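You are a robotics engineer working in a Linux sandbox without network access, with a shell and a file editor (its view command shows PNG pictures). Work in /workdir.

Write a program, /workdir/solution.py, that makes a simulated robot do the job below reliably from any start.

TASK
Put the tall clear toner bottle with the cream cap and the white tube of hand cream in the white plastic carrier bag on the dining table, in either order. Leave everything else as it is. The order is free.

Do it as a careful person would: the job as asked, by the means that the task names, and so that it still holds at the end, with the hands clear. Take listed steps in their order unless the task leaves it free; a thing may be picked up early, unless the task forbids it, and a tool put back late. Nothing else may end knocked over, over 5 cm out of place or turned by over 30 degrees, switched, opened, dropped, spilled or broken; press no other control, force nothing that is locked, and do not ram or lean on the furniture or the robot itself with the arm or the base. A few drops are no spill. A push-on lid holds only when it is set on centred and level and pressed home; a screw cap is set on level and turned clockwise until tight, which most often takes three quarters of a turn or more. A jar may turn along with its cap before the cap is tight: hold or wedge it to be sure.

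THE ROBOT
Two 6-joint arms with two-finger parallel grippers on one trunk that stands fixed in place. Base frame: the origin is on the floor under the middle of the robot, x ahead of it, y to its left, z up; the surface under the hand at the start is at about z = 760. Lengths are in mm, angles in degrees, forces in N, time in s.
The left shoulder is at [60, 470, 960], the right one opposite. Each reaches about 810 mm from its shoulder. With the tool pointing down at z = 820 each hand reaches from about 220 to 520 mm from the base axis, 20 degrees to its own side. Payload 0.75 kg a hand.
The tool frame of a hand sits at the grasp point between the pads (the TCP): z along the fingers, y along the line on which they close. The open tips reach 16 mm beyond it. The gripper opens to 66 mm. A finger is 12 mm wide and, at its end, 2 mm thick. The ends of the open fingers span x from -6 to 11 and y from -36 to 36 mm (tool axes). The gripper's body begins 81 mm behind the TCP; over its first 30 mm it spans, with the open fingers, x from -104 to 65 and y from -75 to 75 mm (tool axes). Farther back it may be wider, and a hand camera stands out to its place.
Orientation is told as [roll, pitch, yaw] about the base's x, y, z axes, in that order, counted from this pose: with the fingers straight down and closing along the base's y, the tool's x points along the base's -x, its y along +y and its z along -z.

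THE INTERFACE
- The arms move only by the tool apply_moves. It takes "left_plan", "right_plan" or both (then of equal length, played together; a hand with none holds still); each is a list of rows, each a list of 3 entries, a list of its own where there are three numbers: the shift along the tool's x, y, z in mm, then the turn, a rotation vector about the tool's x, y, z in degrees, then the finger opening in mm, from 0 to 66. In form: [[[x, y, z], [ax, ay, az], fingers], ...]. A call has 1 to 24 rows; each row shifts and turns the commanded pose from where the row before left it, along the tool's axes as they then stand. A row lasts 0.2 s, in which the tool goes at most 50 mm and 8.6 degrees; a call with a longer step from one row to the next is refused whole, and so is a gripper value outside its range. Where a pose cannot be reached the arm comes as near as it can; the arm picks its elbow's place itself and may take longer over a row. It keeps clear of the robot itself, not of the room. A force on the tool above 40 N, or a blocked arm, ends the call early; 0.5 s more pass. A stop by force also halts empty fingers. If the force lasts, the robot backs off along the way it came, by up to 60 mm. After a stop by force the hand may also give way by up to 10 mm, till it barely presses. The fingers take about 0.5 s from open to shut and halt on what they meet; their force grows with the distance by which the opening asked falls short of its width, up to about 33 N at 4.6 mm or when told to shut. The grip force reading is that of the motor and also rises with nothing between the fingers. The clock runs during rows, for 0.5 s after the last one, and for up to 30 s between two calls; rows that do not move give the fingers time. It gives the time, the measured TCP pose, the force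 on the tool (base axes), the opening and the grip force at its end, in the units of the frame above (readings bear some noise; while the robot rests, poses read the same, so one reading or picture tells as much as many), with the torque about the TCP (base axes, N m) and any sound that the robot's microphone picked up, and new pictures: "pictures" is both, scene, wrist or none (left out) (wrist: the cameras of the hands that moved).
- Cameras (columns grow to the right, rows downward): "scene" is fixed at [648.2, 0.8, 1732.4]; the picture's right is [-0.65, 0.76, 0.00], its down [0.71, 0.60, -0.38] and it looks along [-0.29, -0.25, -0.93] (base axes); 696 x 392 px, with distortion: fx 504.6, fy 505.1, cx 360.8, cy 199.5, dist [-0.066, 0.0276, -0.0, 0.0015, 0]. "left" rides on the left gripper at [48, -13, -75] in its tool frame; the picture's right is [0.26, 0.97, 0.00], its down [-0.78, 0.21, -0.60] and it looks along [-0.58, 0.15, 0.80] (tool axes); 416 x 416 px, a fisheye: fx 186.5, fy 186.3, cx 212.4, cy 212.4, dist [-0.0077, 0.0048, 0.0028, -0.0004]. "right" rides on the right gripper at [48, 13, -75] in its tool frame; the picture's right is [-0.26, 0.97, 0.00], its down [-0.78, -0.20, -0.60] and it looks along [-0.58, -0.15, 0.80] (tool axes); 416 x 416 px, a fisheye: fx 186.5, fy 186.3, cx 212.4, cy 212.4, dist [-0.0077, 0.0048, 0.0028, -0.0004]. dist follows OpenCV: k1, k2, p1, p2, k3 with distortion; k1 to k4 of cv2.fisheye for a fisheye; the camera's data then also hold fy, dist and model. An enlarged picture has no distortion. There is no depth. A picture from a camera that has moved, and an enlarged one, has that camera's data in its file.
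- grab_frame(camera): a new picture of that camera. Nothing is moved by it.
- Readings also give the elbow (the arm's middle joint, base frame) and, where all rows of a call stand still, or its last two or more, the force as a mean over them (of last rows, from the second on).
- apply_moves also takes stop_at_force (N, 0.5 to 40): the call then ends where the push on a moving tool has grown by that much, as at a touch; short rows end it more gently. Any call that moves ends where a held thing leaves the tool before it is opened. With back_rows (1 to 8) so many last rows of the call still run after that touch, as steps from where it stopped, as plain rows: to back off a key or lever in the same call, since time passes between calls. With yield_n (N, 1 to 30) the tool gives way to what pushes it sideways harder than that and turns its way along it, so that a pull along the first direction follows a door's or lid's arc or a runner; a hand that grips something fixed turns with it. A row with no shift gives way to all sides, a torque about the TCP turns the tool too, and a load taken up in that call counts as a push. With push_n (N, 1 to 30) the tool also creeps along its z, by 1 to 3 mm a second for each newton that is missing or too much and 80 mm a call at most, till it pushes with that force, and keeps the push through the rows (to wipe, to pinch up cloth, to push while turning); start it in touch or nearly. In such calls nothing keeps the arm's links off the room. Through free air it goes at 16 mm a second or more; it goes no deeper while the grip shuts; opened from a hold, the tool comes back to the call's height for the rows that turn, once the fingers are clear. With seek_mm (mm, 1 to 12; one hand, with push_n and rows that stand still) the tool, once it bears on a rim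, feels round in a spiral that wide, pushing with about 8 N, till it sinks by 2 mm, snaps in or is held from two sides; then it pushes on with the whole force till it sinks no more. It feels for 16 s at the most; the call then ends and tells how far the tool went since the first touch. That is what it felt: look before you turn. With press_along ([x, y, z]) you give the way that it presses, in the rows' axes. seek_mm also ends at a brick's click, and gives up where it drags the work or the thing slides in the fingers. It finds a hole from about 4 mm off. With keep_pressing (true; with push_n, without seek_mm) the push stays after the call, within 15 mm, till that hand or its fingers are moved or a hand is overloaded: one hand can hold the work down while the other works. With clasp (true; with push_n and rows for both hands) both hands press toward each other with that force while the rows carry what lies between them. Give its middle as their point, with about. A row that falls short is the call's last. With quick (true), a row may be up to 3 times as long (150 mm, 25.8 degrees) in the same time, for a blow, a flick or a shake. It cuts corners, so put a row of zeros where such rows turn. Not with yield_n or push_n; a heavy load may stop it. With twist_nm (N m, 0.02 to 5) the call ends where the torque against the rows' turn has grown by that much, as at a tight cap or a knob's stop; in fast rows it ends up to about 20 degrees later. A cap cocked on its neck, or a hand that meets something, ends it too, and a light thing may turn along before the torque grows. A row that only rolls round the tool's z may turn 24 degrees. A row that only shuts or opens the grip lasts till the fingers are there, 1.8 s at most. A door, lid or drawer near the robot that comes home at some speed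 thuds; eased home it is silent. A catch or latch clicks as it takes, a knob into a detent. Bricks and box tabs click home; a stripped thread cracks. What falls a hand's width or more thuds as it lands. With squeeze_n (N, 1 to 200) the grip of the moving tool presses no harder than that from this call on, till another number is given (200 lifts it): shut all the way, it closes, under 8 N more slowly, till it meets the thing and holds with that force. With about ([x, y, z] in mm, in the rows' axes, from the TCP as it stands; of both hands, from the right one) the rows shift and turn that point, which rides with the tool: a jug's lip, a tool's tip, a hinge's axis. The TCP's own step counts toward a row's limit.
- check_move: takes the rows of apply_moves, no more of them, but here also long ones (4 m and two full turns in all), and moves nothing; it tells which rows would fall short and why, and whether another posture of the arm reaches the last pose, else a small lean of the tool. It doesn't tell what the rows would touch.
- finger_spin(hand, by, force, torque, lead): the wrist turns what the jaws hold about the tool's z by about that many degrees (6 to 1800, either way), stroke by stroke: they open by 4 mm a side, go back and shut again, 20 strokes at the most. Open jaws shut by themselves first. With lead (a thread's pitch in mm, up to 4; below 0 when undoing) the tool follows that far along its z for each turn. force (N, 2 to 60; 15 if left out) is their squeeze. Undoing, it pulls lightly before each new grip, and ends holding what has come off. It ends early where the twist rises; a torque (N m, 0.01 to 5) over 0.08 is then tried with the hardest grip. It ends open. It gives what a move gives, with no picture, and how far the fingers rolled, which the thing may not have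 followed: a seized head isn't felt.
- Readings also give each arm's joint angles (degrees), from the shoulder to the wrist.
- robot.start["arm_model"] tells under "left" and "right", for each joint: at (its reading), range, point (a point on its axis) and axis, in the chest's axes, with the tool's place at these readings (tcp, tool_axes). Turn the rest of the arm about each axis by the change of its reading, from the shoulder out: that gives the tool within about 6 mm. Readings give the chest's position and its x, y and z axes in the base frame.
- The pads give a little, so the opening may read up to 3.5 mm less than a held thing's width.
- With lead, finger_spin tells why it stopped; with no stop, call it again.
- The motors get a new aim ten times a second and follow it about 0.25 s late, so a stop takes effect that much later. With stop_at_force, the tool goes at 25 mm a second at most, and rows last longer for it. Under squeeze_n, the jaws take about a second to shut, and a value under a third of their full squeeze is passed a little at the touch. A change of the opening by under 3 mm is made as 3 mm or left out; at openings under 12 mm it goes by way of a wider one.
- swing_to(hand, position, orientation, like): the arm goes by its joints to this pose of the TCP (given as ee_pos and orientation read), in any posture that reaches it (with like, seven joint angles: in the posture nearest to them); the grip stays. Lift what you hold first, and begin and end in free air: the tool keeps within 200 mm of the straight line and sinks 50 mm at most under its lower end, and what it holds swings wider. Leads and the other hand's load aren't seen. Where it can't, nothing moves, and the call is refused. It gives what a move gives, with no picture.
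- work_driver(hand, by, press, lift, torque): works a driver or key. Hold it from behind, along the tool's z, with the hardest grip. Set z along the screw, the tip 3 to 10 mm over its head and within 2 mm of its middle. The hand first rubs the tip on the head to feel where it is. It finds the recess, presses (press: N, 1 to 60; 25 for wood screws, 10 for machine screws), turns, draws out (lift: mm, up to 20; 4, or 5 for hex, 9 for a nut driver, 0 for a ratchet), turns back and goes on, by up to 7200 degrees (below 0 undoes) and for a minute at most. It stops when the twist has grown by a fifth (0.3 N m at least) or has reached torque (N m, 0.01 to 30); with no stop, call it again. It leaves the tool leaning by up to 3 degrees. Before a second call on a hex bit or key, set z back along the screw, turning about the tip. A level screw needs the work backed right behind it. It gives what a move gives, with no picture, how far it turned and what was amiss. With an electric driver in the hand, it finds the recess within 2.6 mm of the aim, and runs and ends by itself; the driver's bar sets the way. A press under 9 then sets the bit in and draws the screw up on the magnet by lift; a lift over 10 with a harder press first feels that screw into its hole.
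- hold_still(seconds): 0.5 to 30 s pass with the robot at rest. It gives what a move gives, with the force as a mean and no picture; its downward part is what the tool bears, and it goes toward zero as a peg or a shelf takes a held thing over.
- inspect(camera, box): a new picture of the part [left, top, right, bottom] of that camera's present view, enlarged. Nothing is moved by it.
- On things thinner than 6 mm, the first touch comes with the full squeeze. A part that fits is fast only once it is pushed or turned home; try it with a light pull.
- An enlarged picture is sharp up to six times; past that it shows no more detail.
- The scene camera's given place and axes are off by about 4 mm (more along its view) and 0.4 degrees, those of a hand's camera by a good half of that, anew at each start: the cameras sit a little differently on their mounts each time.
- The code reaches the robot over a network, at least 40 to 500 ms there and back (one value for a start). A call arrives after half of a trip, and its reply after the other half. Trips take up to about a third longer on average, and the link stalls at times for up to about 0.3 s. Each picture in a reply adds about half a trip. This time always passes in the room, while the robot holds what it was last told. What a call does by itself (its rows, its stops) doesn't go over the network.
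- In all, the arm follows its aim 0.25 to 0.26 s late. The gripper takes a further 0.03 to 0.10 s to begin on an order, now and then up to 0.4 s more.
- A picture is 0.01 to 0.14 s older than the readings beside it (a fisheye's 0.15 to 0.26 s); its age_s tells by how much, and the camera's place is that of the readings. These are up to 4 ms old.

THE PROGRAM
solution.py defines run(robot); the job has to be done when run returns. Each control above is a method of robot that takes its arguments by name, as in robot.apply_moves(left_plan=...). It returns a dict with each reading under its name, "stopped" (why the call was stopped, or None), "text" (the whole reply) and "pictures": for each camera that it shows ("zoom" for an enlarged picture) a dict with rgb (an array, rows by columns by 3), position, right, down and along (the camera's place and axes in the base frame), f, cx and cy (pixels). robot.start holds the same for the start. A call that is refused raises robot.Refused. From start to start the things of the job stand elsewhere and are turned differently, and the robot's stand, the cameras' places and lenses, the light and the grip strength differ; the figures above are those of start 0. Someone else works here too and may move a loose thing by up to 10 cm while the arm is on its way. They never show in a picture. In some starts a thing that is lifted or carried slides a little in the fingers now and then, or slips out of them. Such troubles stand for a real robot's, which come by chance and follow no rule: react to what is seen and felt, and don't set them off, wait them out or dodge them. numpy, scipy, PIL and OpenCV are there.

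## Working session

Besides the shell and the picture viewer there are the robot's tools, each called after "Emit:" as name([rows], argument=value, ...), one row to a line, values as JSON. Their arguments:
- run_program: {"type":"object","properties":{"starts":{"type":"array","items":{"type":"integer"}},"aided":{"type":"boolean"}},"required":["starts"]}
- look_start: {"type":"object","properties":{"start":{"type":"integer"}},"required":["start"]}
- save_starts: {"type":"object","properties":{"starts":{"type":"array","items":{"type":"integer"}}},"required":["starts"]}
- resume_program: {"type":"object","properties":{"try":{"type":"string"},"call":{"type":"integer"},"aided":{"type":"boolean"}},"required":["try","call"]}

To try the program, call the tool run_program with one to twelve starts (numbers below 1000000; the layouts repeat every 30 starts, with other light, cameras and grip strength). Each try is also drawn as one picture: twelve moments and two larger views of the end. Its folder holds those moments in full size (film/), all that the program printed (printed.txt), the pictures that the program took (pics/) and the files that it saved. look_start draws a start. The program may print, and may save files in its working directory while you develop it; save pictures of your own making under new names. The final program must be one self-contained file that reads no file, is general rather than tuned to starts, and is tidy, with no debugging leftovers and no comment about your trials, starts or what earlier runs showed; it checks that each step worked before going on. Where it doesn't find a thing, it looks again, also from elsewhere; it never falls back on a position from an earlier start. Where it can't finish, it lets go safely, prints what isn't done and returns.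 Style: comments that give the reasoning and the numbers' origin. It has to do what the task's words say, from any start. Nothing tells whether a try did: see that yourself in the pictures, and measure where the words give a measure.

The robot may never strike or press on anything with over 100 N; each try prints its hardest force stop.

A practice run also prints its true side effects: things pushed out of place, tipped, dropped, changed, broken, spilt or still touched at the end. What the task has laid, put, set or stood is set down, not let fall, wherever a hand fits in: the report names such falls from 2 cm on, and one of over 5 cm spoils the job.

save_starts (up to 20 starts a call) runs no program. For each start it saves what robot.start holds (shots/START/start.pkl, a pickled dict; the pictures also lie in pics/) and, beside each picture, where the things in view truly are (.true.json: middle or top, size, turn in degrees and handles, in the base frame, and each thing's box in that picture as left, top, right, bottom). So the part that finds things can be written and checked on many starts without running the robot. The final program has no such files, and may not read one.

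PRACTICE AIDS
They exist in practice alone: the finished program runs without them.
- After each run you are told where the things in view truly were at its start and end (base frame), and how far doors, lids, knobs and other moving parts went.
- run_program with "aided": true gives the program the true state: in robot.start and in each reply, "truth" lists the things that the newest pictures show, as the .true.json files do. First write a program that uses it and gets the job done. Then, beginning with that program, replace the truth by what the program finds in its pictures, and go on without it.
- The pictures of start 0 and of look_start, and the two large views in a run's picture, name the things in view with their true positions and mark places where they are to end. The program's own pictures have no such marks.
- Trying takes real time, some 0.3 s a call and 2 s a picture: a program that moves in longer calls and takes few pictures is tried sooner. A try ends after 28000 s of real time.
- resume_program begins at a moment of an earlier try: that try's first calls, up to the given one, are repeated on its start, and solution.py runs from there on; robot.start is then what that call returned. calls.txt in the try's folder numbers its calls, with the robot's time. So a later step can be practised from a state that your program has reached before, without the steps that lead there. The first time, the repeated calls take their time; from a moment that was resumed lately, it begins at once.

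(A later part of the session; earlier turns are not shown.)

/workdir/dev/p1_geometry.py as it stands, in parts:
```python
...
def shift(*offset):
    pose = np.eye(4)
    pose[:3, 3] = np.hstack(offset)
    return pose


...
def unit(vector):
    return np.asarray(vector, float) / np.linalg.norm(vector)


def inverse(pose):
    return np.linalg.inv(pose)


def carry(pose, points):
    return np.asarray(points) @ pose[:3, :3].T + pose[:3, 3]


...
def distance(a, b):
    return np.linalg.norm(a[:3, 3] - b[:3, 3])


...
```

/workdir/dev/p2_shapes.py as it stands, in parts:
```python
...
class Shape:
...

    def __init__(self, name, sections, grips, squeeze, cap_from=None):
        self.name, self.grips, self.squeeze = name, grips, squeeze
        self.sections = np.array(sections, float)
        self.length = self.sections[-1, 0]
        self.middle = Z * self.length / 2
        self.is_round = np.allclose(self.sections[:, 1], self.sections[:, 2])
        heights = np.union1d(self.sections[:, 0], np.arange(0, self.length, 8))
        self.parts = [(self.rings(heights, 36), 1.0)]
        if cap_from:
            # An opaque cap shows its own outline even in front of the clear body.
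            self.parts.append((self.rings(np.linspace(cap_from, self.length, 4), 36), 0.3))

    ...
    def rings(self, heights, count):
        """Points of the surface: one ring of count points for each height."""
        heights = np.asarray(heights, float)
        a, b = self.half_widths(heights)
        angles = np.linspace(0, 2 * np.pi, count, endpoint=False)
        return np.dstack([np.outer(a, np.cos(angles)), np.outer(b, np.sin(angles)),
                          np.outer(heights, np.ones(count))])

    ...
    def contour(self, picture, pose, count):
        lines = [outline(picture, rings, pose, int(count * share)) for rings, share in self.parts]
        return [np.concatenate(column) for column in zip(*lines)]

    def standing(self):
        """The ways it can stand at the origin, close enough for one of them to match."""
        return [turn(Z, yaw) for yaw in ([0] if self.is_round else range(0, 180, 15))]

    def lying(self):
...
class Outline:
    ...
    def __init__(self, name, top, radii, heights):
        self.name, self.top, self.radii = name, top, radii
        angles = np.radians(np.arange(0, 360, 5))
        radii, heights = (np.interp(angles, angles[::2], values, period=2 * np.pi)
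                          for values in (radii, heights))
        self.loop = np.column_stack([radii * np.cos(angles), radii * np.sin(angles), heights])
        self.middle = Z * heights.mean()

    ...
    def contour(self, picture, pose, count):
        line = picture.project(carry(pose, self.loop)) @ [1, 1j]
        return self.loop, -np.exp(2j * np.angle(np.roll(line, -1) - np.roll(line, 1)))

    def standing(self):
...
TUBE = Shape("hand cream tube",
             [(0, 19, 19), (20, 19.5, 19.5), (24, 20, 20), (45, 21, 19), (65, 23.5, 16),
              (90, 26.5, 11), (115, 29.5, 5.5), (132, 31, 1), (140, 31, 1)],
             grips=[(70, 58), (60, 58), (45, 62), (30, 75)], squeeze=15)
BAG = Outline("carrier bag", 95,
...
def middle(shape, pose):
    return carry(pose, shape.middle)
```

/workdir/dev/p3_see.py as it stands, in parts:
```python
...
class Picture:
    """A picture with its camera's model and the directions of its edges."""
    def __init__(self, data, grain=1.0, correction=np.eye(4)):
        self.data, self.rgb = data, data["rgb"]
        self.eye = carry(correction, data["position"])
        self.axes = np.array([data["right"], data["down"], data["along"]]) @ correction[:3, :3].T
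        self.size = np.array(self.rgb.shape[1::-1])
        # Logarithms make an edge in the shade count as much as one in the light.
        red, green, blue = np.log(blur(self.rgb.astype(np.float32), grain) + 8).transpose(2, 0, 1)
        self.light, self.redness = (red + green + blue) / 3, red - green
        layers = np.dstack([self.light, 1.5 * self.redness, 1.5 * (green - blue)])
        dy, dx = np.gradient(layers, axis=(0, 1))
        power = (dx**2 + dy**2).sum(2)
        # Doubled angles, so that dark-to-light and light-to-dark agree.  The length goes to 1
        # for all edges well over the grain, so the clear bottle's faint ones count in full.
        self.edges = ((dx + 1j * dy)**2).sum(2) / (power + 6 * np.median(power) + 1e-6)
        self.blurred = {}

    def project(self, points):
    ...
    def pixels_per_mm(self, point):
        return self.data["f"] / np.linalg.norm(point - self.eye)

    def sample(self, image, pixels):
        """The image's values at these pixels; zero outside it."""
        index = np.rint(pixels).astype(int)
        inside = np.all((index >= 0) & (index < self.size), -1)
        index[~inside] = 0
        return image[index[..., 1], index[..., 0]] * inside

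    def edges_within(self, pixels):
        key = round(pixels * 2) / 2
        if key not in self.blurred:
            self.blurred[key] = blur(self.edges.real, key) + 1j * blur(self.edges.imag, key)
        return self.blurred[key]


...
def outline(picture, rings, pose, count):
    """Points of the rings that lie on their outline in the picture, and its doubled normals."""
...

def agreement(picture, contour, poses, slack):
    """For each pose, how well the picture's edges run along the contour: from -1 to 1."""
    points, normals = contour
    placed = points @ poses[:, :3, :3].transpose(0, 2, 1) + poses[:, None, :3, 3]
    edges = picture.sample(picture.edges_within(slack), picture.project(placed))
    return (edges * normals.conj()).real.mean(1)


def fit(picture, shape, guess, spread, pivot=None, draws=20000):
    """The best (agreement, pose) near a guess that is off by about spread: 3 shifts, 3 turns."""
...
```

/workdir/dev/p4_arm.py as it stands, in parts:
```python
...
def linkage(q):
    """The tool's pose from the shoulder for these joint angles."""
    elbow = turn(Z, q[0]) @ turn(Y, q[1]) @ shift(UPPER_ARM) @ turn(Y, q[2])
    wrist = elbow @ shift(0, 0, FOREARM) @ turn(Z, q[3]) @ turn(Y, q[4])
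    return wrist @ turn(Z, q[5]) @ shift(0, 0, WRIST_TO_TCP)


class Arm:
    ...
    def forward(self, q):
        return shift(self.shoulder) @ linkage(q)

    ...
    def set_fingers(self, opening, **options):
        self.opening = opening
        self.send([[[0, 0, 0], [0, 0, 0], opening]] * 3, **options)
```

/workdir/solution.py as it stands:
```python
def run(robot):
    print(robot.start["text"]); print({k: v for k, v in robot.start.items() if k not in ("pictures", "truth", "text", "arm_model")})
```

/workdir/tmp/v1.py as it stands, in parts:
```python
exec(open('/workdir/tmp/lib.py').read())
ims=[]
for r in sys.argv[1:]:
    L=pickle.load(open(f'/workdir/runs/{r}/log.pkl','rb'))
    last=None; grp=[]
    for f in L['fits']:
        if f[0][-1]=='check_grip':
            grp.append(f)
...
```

View /workdir/tmp/a.png

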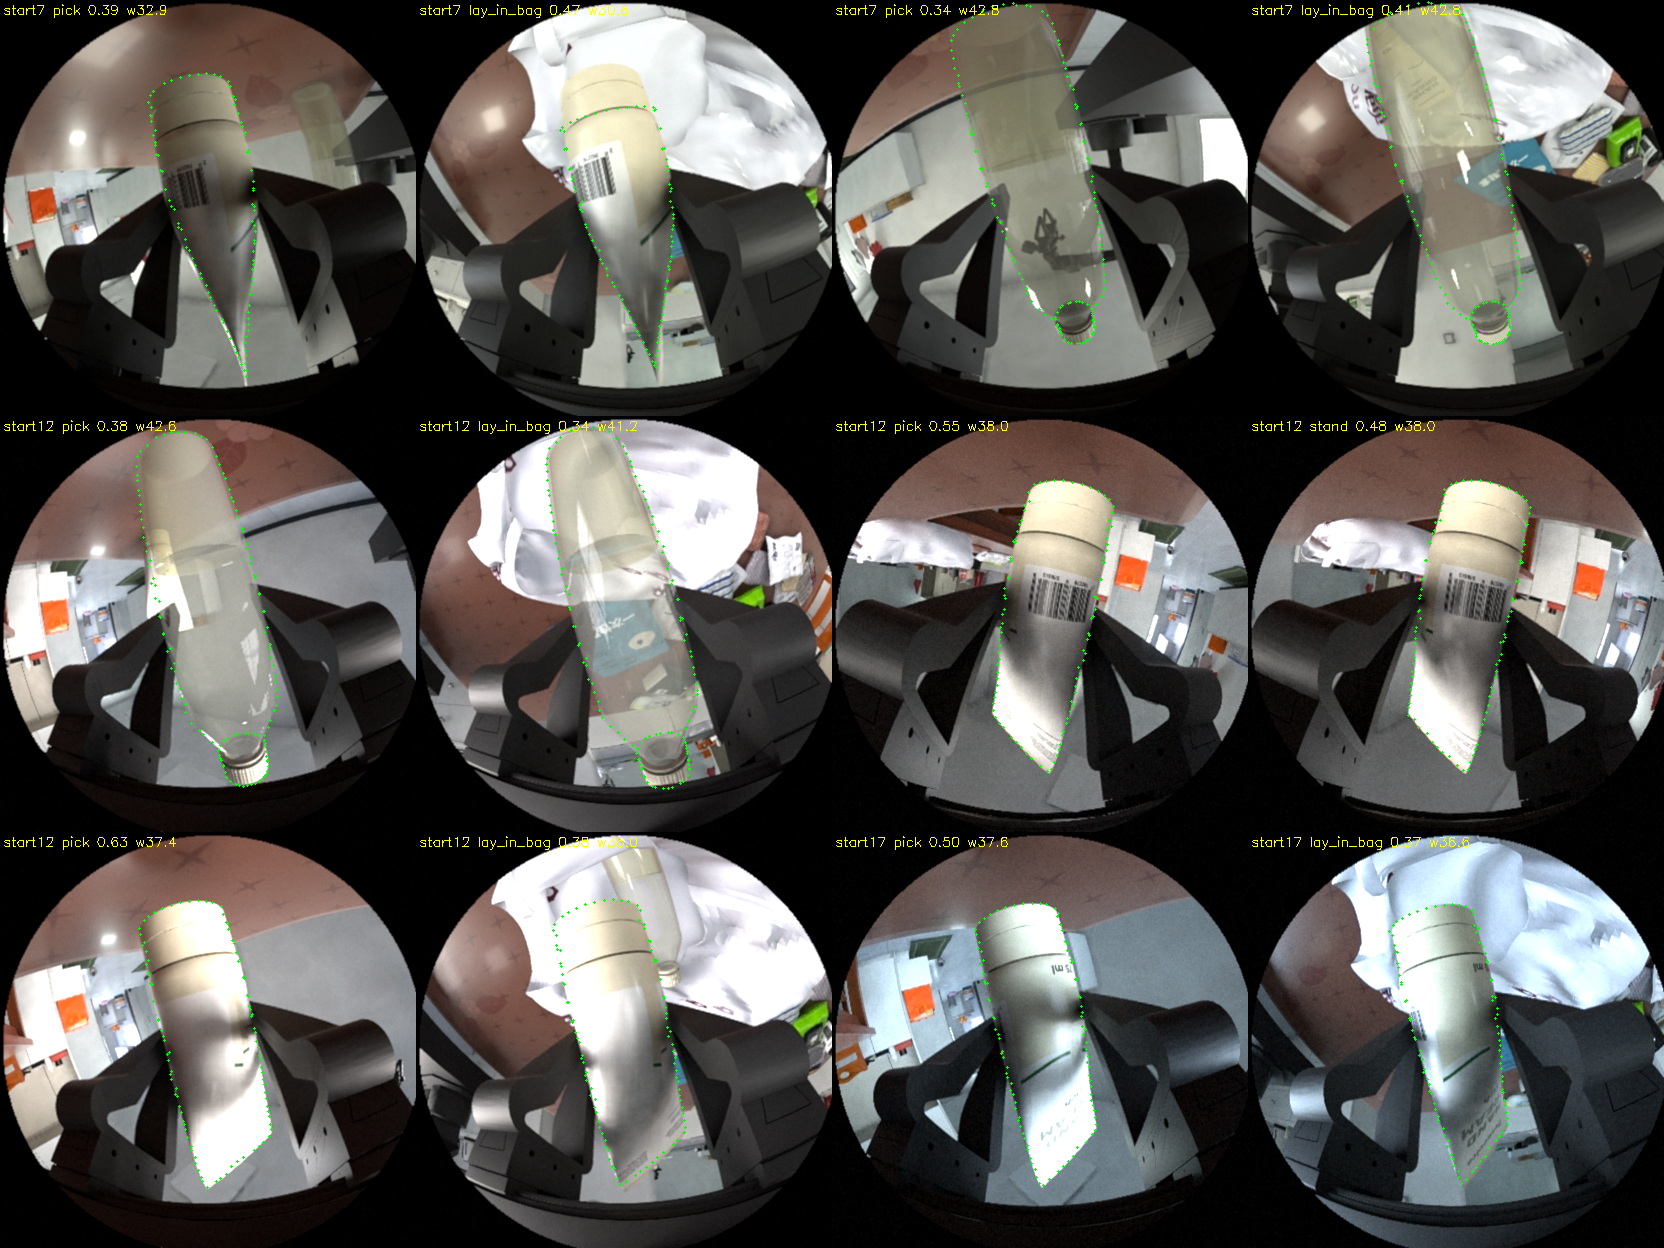

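```bash
cd /workdir && cat > dev/x_swing.py <<'E'


def run(robot):
    np.set_printoptions(precision=1, suppress=True, linewidth=200)
    arm = Arm(robot, "right")
    def swing(q):
        pose = shift(arm.read_shoulder) @ linkage(q)
        t0 = arm.reply["t"]; q0 = arm.joints
        eul = Rotation.from_matrix((pose @ inverse(FINGERS_DOWN))[:3, :3]).as_euler("xyz", degrees=True)
        try:
            arm.reply = robot.swing_to(hand="right", position=pose[:3, 3].tolist(), orientation=eul.tolist(), like=np.insert(q * arm.signs, 2, 0).tolist())
        except robot.Refused as e:
            print("refused", e); return
        print(f"dt {arm.reply['t'] - t0:.1f} maxdq {np.abs(q - q0).max():.0f} dist {distance(pose, arm.forward(q0)):.0f} qerr {arm.joints - q} perr {(arm.read_pose - pose)[:3, 3]}", [l[:150] for l in arm.reply['text'].splitlines() if not l.startswith(('left_', 'right_', 'chest', 't:', 'right joints', 'stops'))])
        arm.aim = pose
    for q in ([-20, -18, 102, 0, 96, 0], [10, 10, 90, 0, 80, 0], [15, 12, 90, 0, 70, 0], [24, 0, 127, 0, 15, 10], [24, 0, 127, 5, 0, 10], [24, 0, 127, 10, -15, 10], [40, 10, 110, -50, -50, 30], [20, 30, 50, 0, 90, 80], [20, 45, 35, 0, 90, 80]):
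        swing(np.array(q, float))
    p = arm.read_pose
    arm.set_fingers(66); print((arm.read_pose - p)[:3, 3])
E
cat dev/p[1-6]_*.py dev/x_swing.py > solution.py
cat > tmp/v2.py <<'E'
exec(open('/workdir/tmp/lib.py').read())
acc={}
for r in ['011_start7','011_start12','011_start17']:
    L=pickle.load(open(f'/workdir/runs/{r}/log.pkl','rb'))
    for f in L['fits']:
        if f[1]==BAG.name or f[6]<(0.45 if f[1]==TUBE.name else 0.33): continue
        if f[0][-1] not in('sight','check_grip','find'): continue
        sh=BOTTLE if f[1]==BOTTLE.name else TUBE
        pic=Picture(f[2]); pose=f[7]; out=[]
        for h in np.arange(0,sh.length,1.):
            ring=sh.rings([h],48)[0]; P=carry(pose,ring); line=pic.project(P)@[1,1j]
            n=-np.exp(2j*np.angle(np.roll(line,-1)-np.roll(line,1)))
            out_dir=(ring*[1,1,0])@pose[:3,:3].T; v=pic.eye-P
            c=(out_dir*v).sum(1)/np.linalg.norm(out_dir,axis=1)/np.linalg.norm(v,axis=1)
            e=(pic.sample(pic.edges_within(0.6*pic.pixels_per_mm(P[0])),pic.project(P))*n.conj()).real
            near=c>0.3*c.max(); far=c<0.3*c.min()
            out.append((e[near].mean(),e[far].mean()))
        acc.setdefault((sh.name,f[0][-1]),[]).append(out)
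for k,v in acc.items():
    m=np.nanmean(v,0)
    for j,nm in enumerate(('near','far')):
        x=m[:,j]; pk=[(i,round(x[i],2)) for i in range(len(x)) if x[i]>0.2 and x[i]==x[max(0,i-4):i+5].max()]
        print(k,len(v),nm,[(int(a),float(b)) for a,b in pk])
E
python3 tmp/v2.py 2>&1 | grep -v Warn
```

```text
('toner bottle', 'find') 9 near [(3, 0.55), (81, 0.21), (181, 0.44)]
('toner bottle', 'find') 9 far [(145, 0.45), (200, 0.49)]
('hand cream tube', 'find') 5 near [(0, 0.8), (27, 0.52), (35, 0.44), (62, 0.21), (139, 0.53)]
('hand cream tube', 'find') 5 far [(93, 0.21), (107, 0.21), (114, 0.22), (139, 0.51)]
('hand cream tube', 'sight') 11 near [(0, 0.69), (21, 0.29), (139, 0.46)]
('hand cream tube', 'sight') 11 far [(139, 0.54)]
('hand cream tube', 'check_grip') 6 near [(0, 0.6), (21, 0.3), (139, 0.4)]
('hand cream tube', 'check_grip') 6 far [(14, 0.22), (139, 0.47)]
('toner bottle', 'sight') 14 near [(0, 0.69), (179, 0.28), (185, 0.31), (200, 0.3)]
('toner bottle', 'sight') 14 far [(75, 0.22)]
('toner bottle', 'check_grip') 11 near [(3, 0.34), (178, 0.27), (185, 0.39), (200, 0.35)]
('toner bottle', 'check_grip') 11 far []
```

Emit:
run_program(starts=[17], aided=true)

```text
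start 17: the program ran to its end; ended at 17 s after 10 calls; force stops 0; side effects: none; picture: runs/013_start17/film.png
truly, at the start (base frame, mm): toner bottle middle [219.0, 11.0, 859.0], turned -85.0 degrees; plastic carrier bag middle [644.0, -297.0, 806.0]; hand cream tube middle [532.0, 81.0, 830.0], turned -93.0 degrees; toner bottle cap middle [219.0, 11.0, 953.0], turned -85.0 degrees
truly, at the end (base frame, mm): toner bottle middle [219.0, 11.0, 859.0], turned -85.0 degrees; plastic carrier bag middle [644.0, -297.0, 806.0]; hand cream tube middle [532.0, 81.0, 830.0], turned -93.0 degrees; toner bottle cap middle [219.0, 11.0, 953.0], turned -85.0 degrees; striped dish sponge middle [829.0, -463.0, 779.0]; shower cap sachet middle [842.0, -443.0, 770.0], turned -116.0 degrees; net scourer middle [896.0, -312.0, 768.0]; overshoe pouch middle [659.0, -574.0, 769.0], turned -150.0 degrees; dust mask sachet middle [806.0, -518.0, 763.0], turned -108.0 degrees
dt 1.9 maxdq 54 dist 322 qerr [ 0.5  1.4 -0.1 -0.1 -0.3  0.3] perr [ 5.  -0.1 -5.9] []
dt 1.4 maxdq 30 dist 238 qerr [-0.1 -0.1  1.1  0.1  0.1 -0.1] perr [-5.  -1.8 -4.9] []
dt 1.0 maxdq 10 dist 56 qerr [-0.1  0.1  0.8  0.   0.4  0. ] perr [-4.6 -2.3 -5.4] []
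dt 2.0 maxdq 55 dist 88 qerr [-0.2  2.1 -0.3  0.8  0.4 -1. ] perr [ -0.6  -1.6 -14. ] []
dt 1.1 maxdq 15 dist 64 qerr [ 0.1  1.9 -0.1  1.7  0.6 -1.9] perr [ -1.3   0.4 -15.5] []
dt 1.1 maxdq 16 dist 67 qerr [-0.1  1.9  0.1 -0.7  0.8  0.7] perr [ -0.5  -0.  -19.4] []
dt 2.1 maxdq 59 dist 298 qerr [ 0.   0.   0.9  0.   0.8 -0.1] perr [ 0.6 -2.  -8.7] []
dt 3.5 maxdq 139 dist 306 qerr [ 0.2  0.1  1.3 -0.1 -0.5  0. ] perr [-1.9  0.6 -7.9] []
dt 1.2 maxdq 16 dist 75 qerr [ 0.1  0.   1.5 -0.1 -0.1  0.1] perr [-3.6 -0.3 -8.5] []
[ 0.7 -0.2 -0.2]
```

```bash
cd /workdir/dev && python3 - <<'E'
import re
def sub(f, a, b):
    s = open(f).read(); assert s.count(a) == 1, (f, a, s.count(a)); open(f, 'w').write(s.replace(a, b))

# shapes: the tube's seam
sub('p2_shapes.py', "def __init__(self, name, sections, grips, squeeze, cap_from=None):\n        self.name, self.grips, self.squeeze = name, grips, squeeze",
    "def __init__(self, name, sections, grips, squeeze, cap_from=None, seam=None):\n        self.name, self.grips, self.squeeze, self.seam = name, grips, squeeze, seam")
sub('p2_shapes.py', """        lines = [outline(picture, rings, pose, int(count * share)) for rings, share in self.parts]
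""", """        lines = [outline(picture, rings, pose, int(count * share)) for rings, share in self.parts]
        if self.seam:
            # The groove round a cap shows where it is seen within 60 degrees of square on.
            ring, normals = loop(picture, self.rings([self.seam], count // 2)[0], pose)
            shows = ring[:, :2] @ unit(carry(inverse(pose), picture.eye) - Z * self.seam)[:2] > ring[0, 0] / 2
            lines.append((ring[shows], normals[shows]))
""")
sub('p2_shapes.py', """        line = picture.project(carry(pose, self.loop)) @ [1, 1j]
        return self.loop, -np.exp(2j * np.angle(np.roll(line, -1) - np.roll(line, 1)))
""", """        return loop(picture, self.rim, pose)
""")
sub('p2_shapes.py', "self.loop = np.column_stack", "self.rim = np.column_stack")
sub('p2_shapes.py', "squeeze=15)", "squeeze=15, seam=21)")
sub('p3_see.py', "def agreement(", '''def loop(picture, points, pose):
    """The points of a closed line, and its doubled normals in the picture."""
    line = picture.project(carry(pose, points)) @ [1, 1j]
    return points, -np.exp(2j * np.angle(np.roll(line, -1) - np.roll(line, 1)))


def agreement(''')
sub('p3_see.py', """        self.light, self.redness = (red + green + blue) / 3, red - green
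        layers = np.dstack([self.light, 1.5 * self.redness, 1.5 * (green - blue)])""",
"""        self.redness = red - green
        layers = np.dstack([(red + green + blue) / 3, 1.5 * self.redness, 1.5 * (green - blue)])""")
E
cd /workdir && cat > tmp/v3.py <<'E'
exec(open('/workdir/tmp/lib.py').read())
for r in ['011_start7','011_start12','011_start17']:
    L=pickle.load(open(f'/workdir/runs/{r}/log.pkl','rb'))
    for f in L['fits']:
        if f[1]!=TUBE.name: continue
        pic=Picture(f[2],grain=1.5 if f[0][-1] in('find','confirm_place') else 1)
        sc,pose=fit(pic,TUBE,f[3],f[4],**f[5])
        a=pose[:3,2]; s0=-pose[:3,3]@a
        print(r[4:],f[0][-2:],f'{f[6]:.2f} -> {sc:.2f}',middle(TUBE,pose)-middle(TUBE,f[7]), f"s {s0:.0f} ang {np.degrees(np.arctan2(-a[2], -a[0])):.0f}" if f[0][-1]=='check_grip' else '')
E
python3 tmp/v3.py
```

```text
start7 ['survey', 'find'] 0.77 -> 0.77 [0. 0. 0.] 
start7 ['pick', 'confirm_place'] 0.89 -> 0.89 [0. 0. 0.] 
start7 ['pick', 'sight'] 0.46 -> 0.43 [0.5 1.2 0.8] 
start7 ['pick', 'sight'] 0.41 -> 0.41 [0.7 1.3 1.3] 
start7 ['pick', 'sight'] 0.41 -> 0.41 [0.7 0.8 1.3] 
start7 ['pick', 'check_grip'] 0.39 -> 0.38 [0.7 0.1 0.3] s 53 ang 25
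start7 ['pick', 'check_grip'] 0.37 -> 0.36 [ 0.7 -0.2  0.8] s 53 ang 25
start7 ['pick', 'check_grip'] 0.24 -> 0.24 [-13.6   0.8  -2.4] s 71 ang 33
start7 ['pick', 'check_grip'] 0.20 -> 0.19 [10.1  1.2 -2.3] s 99 ang 30
start7 ['lay_in_bag', 'check_grip'] 0.47 -> 0.38 [19.6  1.   2.1] s 56 ang 26
start7 ['lay_in_bag', 'check_grip'] 0.37 -> 0.36 [ 5.7 -0.   2.9] s 56 ang 26
start7 ['lay_in_bag', 'check_grip'] 0.30 -> 0.25 [-0.1  0.4 -0.4] s 74 ang 19
start7 ['lay_in_bag', 'check_grip'] 0.22 -> 0.24 [-9.9 -2.9  4.1] s 88 ang 22
start7 ['step', 'lay_in_bag'] 0.22 -> 0.15 [-20.5  21.4   0.2] 
start12 ['survey', 'find'] 0.89 -> 0.89 [0. 0. 0.] 
start12 ['survey', 'find'] 0.89 -> 0.89 [0. 0. 0.] 
start12 ['take_bearings', 'sight'] 0.88 -> 0.88 [0. 0. 0.] 
start12 ['pick', 'confirm_place'] 0.92 -> 0.92 [0. 0. 0.] 
start12 ['pick', 'sight'] 0.62 -> 0.60 [-0.5  0.5  1.9] 
start12 ['pick', 'sight'] 0.64 -> 0.62 [0.1 0.  0.2] 
start12 ['pick', 'sight'] 0.57 -> 0.55 [0.2 0.1 1.4] 
start12 ['pick', 'check_grip'] 0.55 -> 0.53 [-0.   0.   0.3] s 56 ang 19
start12 ['pick', 'check_grip'] 0.45 -> 0.43 [-0.3 -0.1 -0.1] s 56 ang 20
start12 ['pick', 'check_grip'] 0.26 -> 0.30 [ 0.1 -0.1  0.2] s 77 ang 29
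start12 ['pick', 'check_grip'] 0.17 -> 0.20 [ 5.7 -0.7 -5.1] s 114 ang 26
start12 ['stand', 'check_grip'] 0.48 -> 0.46 [ 0.3  0.2 -0.1] s 56 ang 19
start12 ['stand', 'check_grip'] 0.45 -> 0.45 [0.4 0.2 0.2] s 56 ang 19
start12 ['stand', 'check_grip'] 0.20 -> 0.17 [27.8  1.7 16.8] s 107 ang 24
start12 ['stand', 'check_grip'] 0.22 -> 0.23 [ 9.8 -0.6  1.8] s 117 ang 32
start12 ['survey', 'find'] 0.92 -> 0.92 [0. 0. 0.] 
start12 ['pick', 'confirm_place'] 0.95 -> 0.95 [0. 0. 0.] 
start12 ['pick', 'sight'] 0.72 -> 0.70 [1.1 1.3 0.4] 
start12 ['pick', 'sight'] 0.70 -> 0.70 [0.6 0.6 0.1] 
start12 ['pick', 'sight'] 0.66 -> 0.62 [ 0.  -0.1  0.4] 
start12 ['pick', 'check_grip'] 0.63 -> 0.60 [-0.3 -0.1 -0.4] s 54 ang 20
start12 ['pick', 'check_grip'] 0.53 -> 0.51 [-0.4 -0.2  0.2] s 54 ang 19
start12 ['pick', 'check_grip'] 0.32 -> 0.32 [7.8 0.8 3.3] s 76 ang 32
start12 ['pick', 'check_grip'] 0.31 -> 0.28 [ 0.  -0.   0.2] s 107 ang 28
start12 ['lay_in_bag', 'check_grip'] 0.38 -> 0.41 [ 0.  -0.5  2.2] s 55 ang 16
start12 ['lay_in_bag', 'check_grip'] 0.36 -> 0.38 [-0.1 -0.1  0.3] s 54 ang 18
start12 ['lay_in_bag', 'check_grip'] 0.29 -> 0.25 [ 0.6  0.4 -2.1] s 93 ang 24
start12 ['lay_in_bag', 'check_grip'] 0.25 -> 0.23 [-0.  -0.1  0.5] s 98 ang 26
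start12 ['step', 'lay_in_bag'] 0.30 -> 0.32 [ 2.7 -8.8  1.5] 
start17 ['survey', 'find'] 0.90 -> 0.90 [0. 0. 0.] 
start17 ['pick', 'confirm_place'] 0.94 -> 0.94 [0. 0. 0.] 
start17 ['pick', 'sight'] 0.66 -> 0.61 [ 0.8  0.8 -0. ] 
start17 ['pick', 'sight'] 0.68 -> 0.63 [0.2 0.2 0. ] 
start17 ['pick', 'sight'] 0.60 -> 0.57 [ 0.1  0.2 -0.3] 
start17 ['pick', 'check_grip'] 0.50 -> 0.49 [-0.1 -0.  -0.2] s 55 ang 19
start17 ['pick', 'check_grip'] 0.42 -> 0.40 [-0.6  0.  -0.4] s 55 ang 19
start17 ['pick', 'check_grip'] 0.19 -> 0.17 [4.8 0.5 0.9] s 96 ang 26
start17 ['pick', 'check_grip'] 0.23 -> 0.22 [5.7 0.2 0.1] s 119 ang 30
start17 ['lay_in_bag', 'check_grip'] 0.37 -> 0.40 [ 0.4  0.2 -0.7] s 55 ang 18
start17 ['lay_in_bag', 'check_grip'] 0.26 -> 0.30 [-31.   -2.6  -6. ] s 55 ang 17
start17 ['lay_in_bag', 'check_grip'] 0.22 -> 0.20 [-0.3 -0.   0.1] s 99 ang 26
start17 ['lay_in_bag', 'check_grip'] 0.23 -> 0.24 [9.  0.8 1.1] s 115 ang 27
start17 ['step', 'lay_in_bag'] 0.26 -> 0.27 [-44.6   6.7   6.1] 
```

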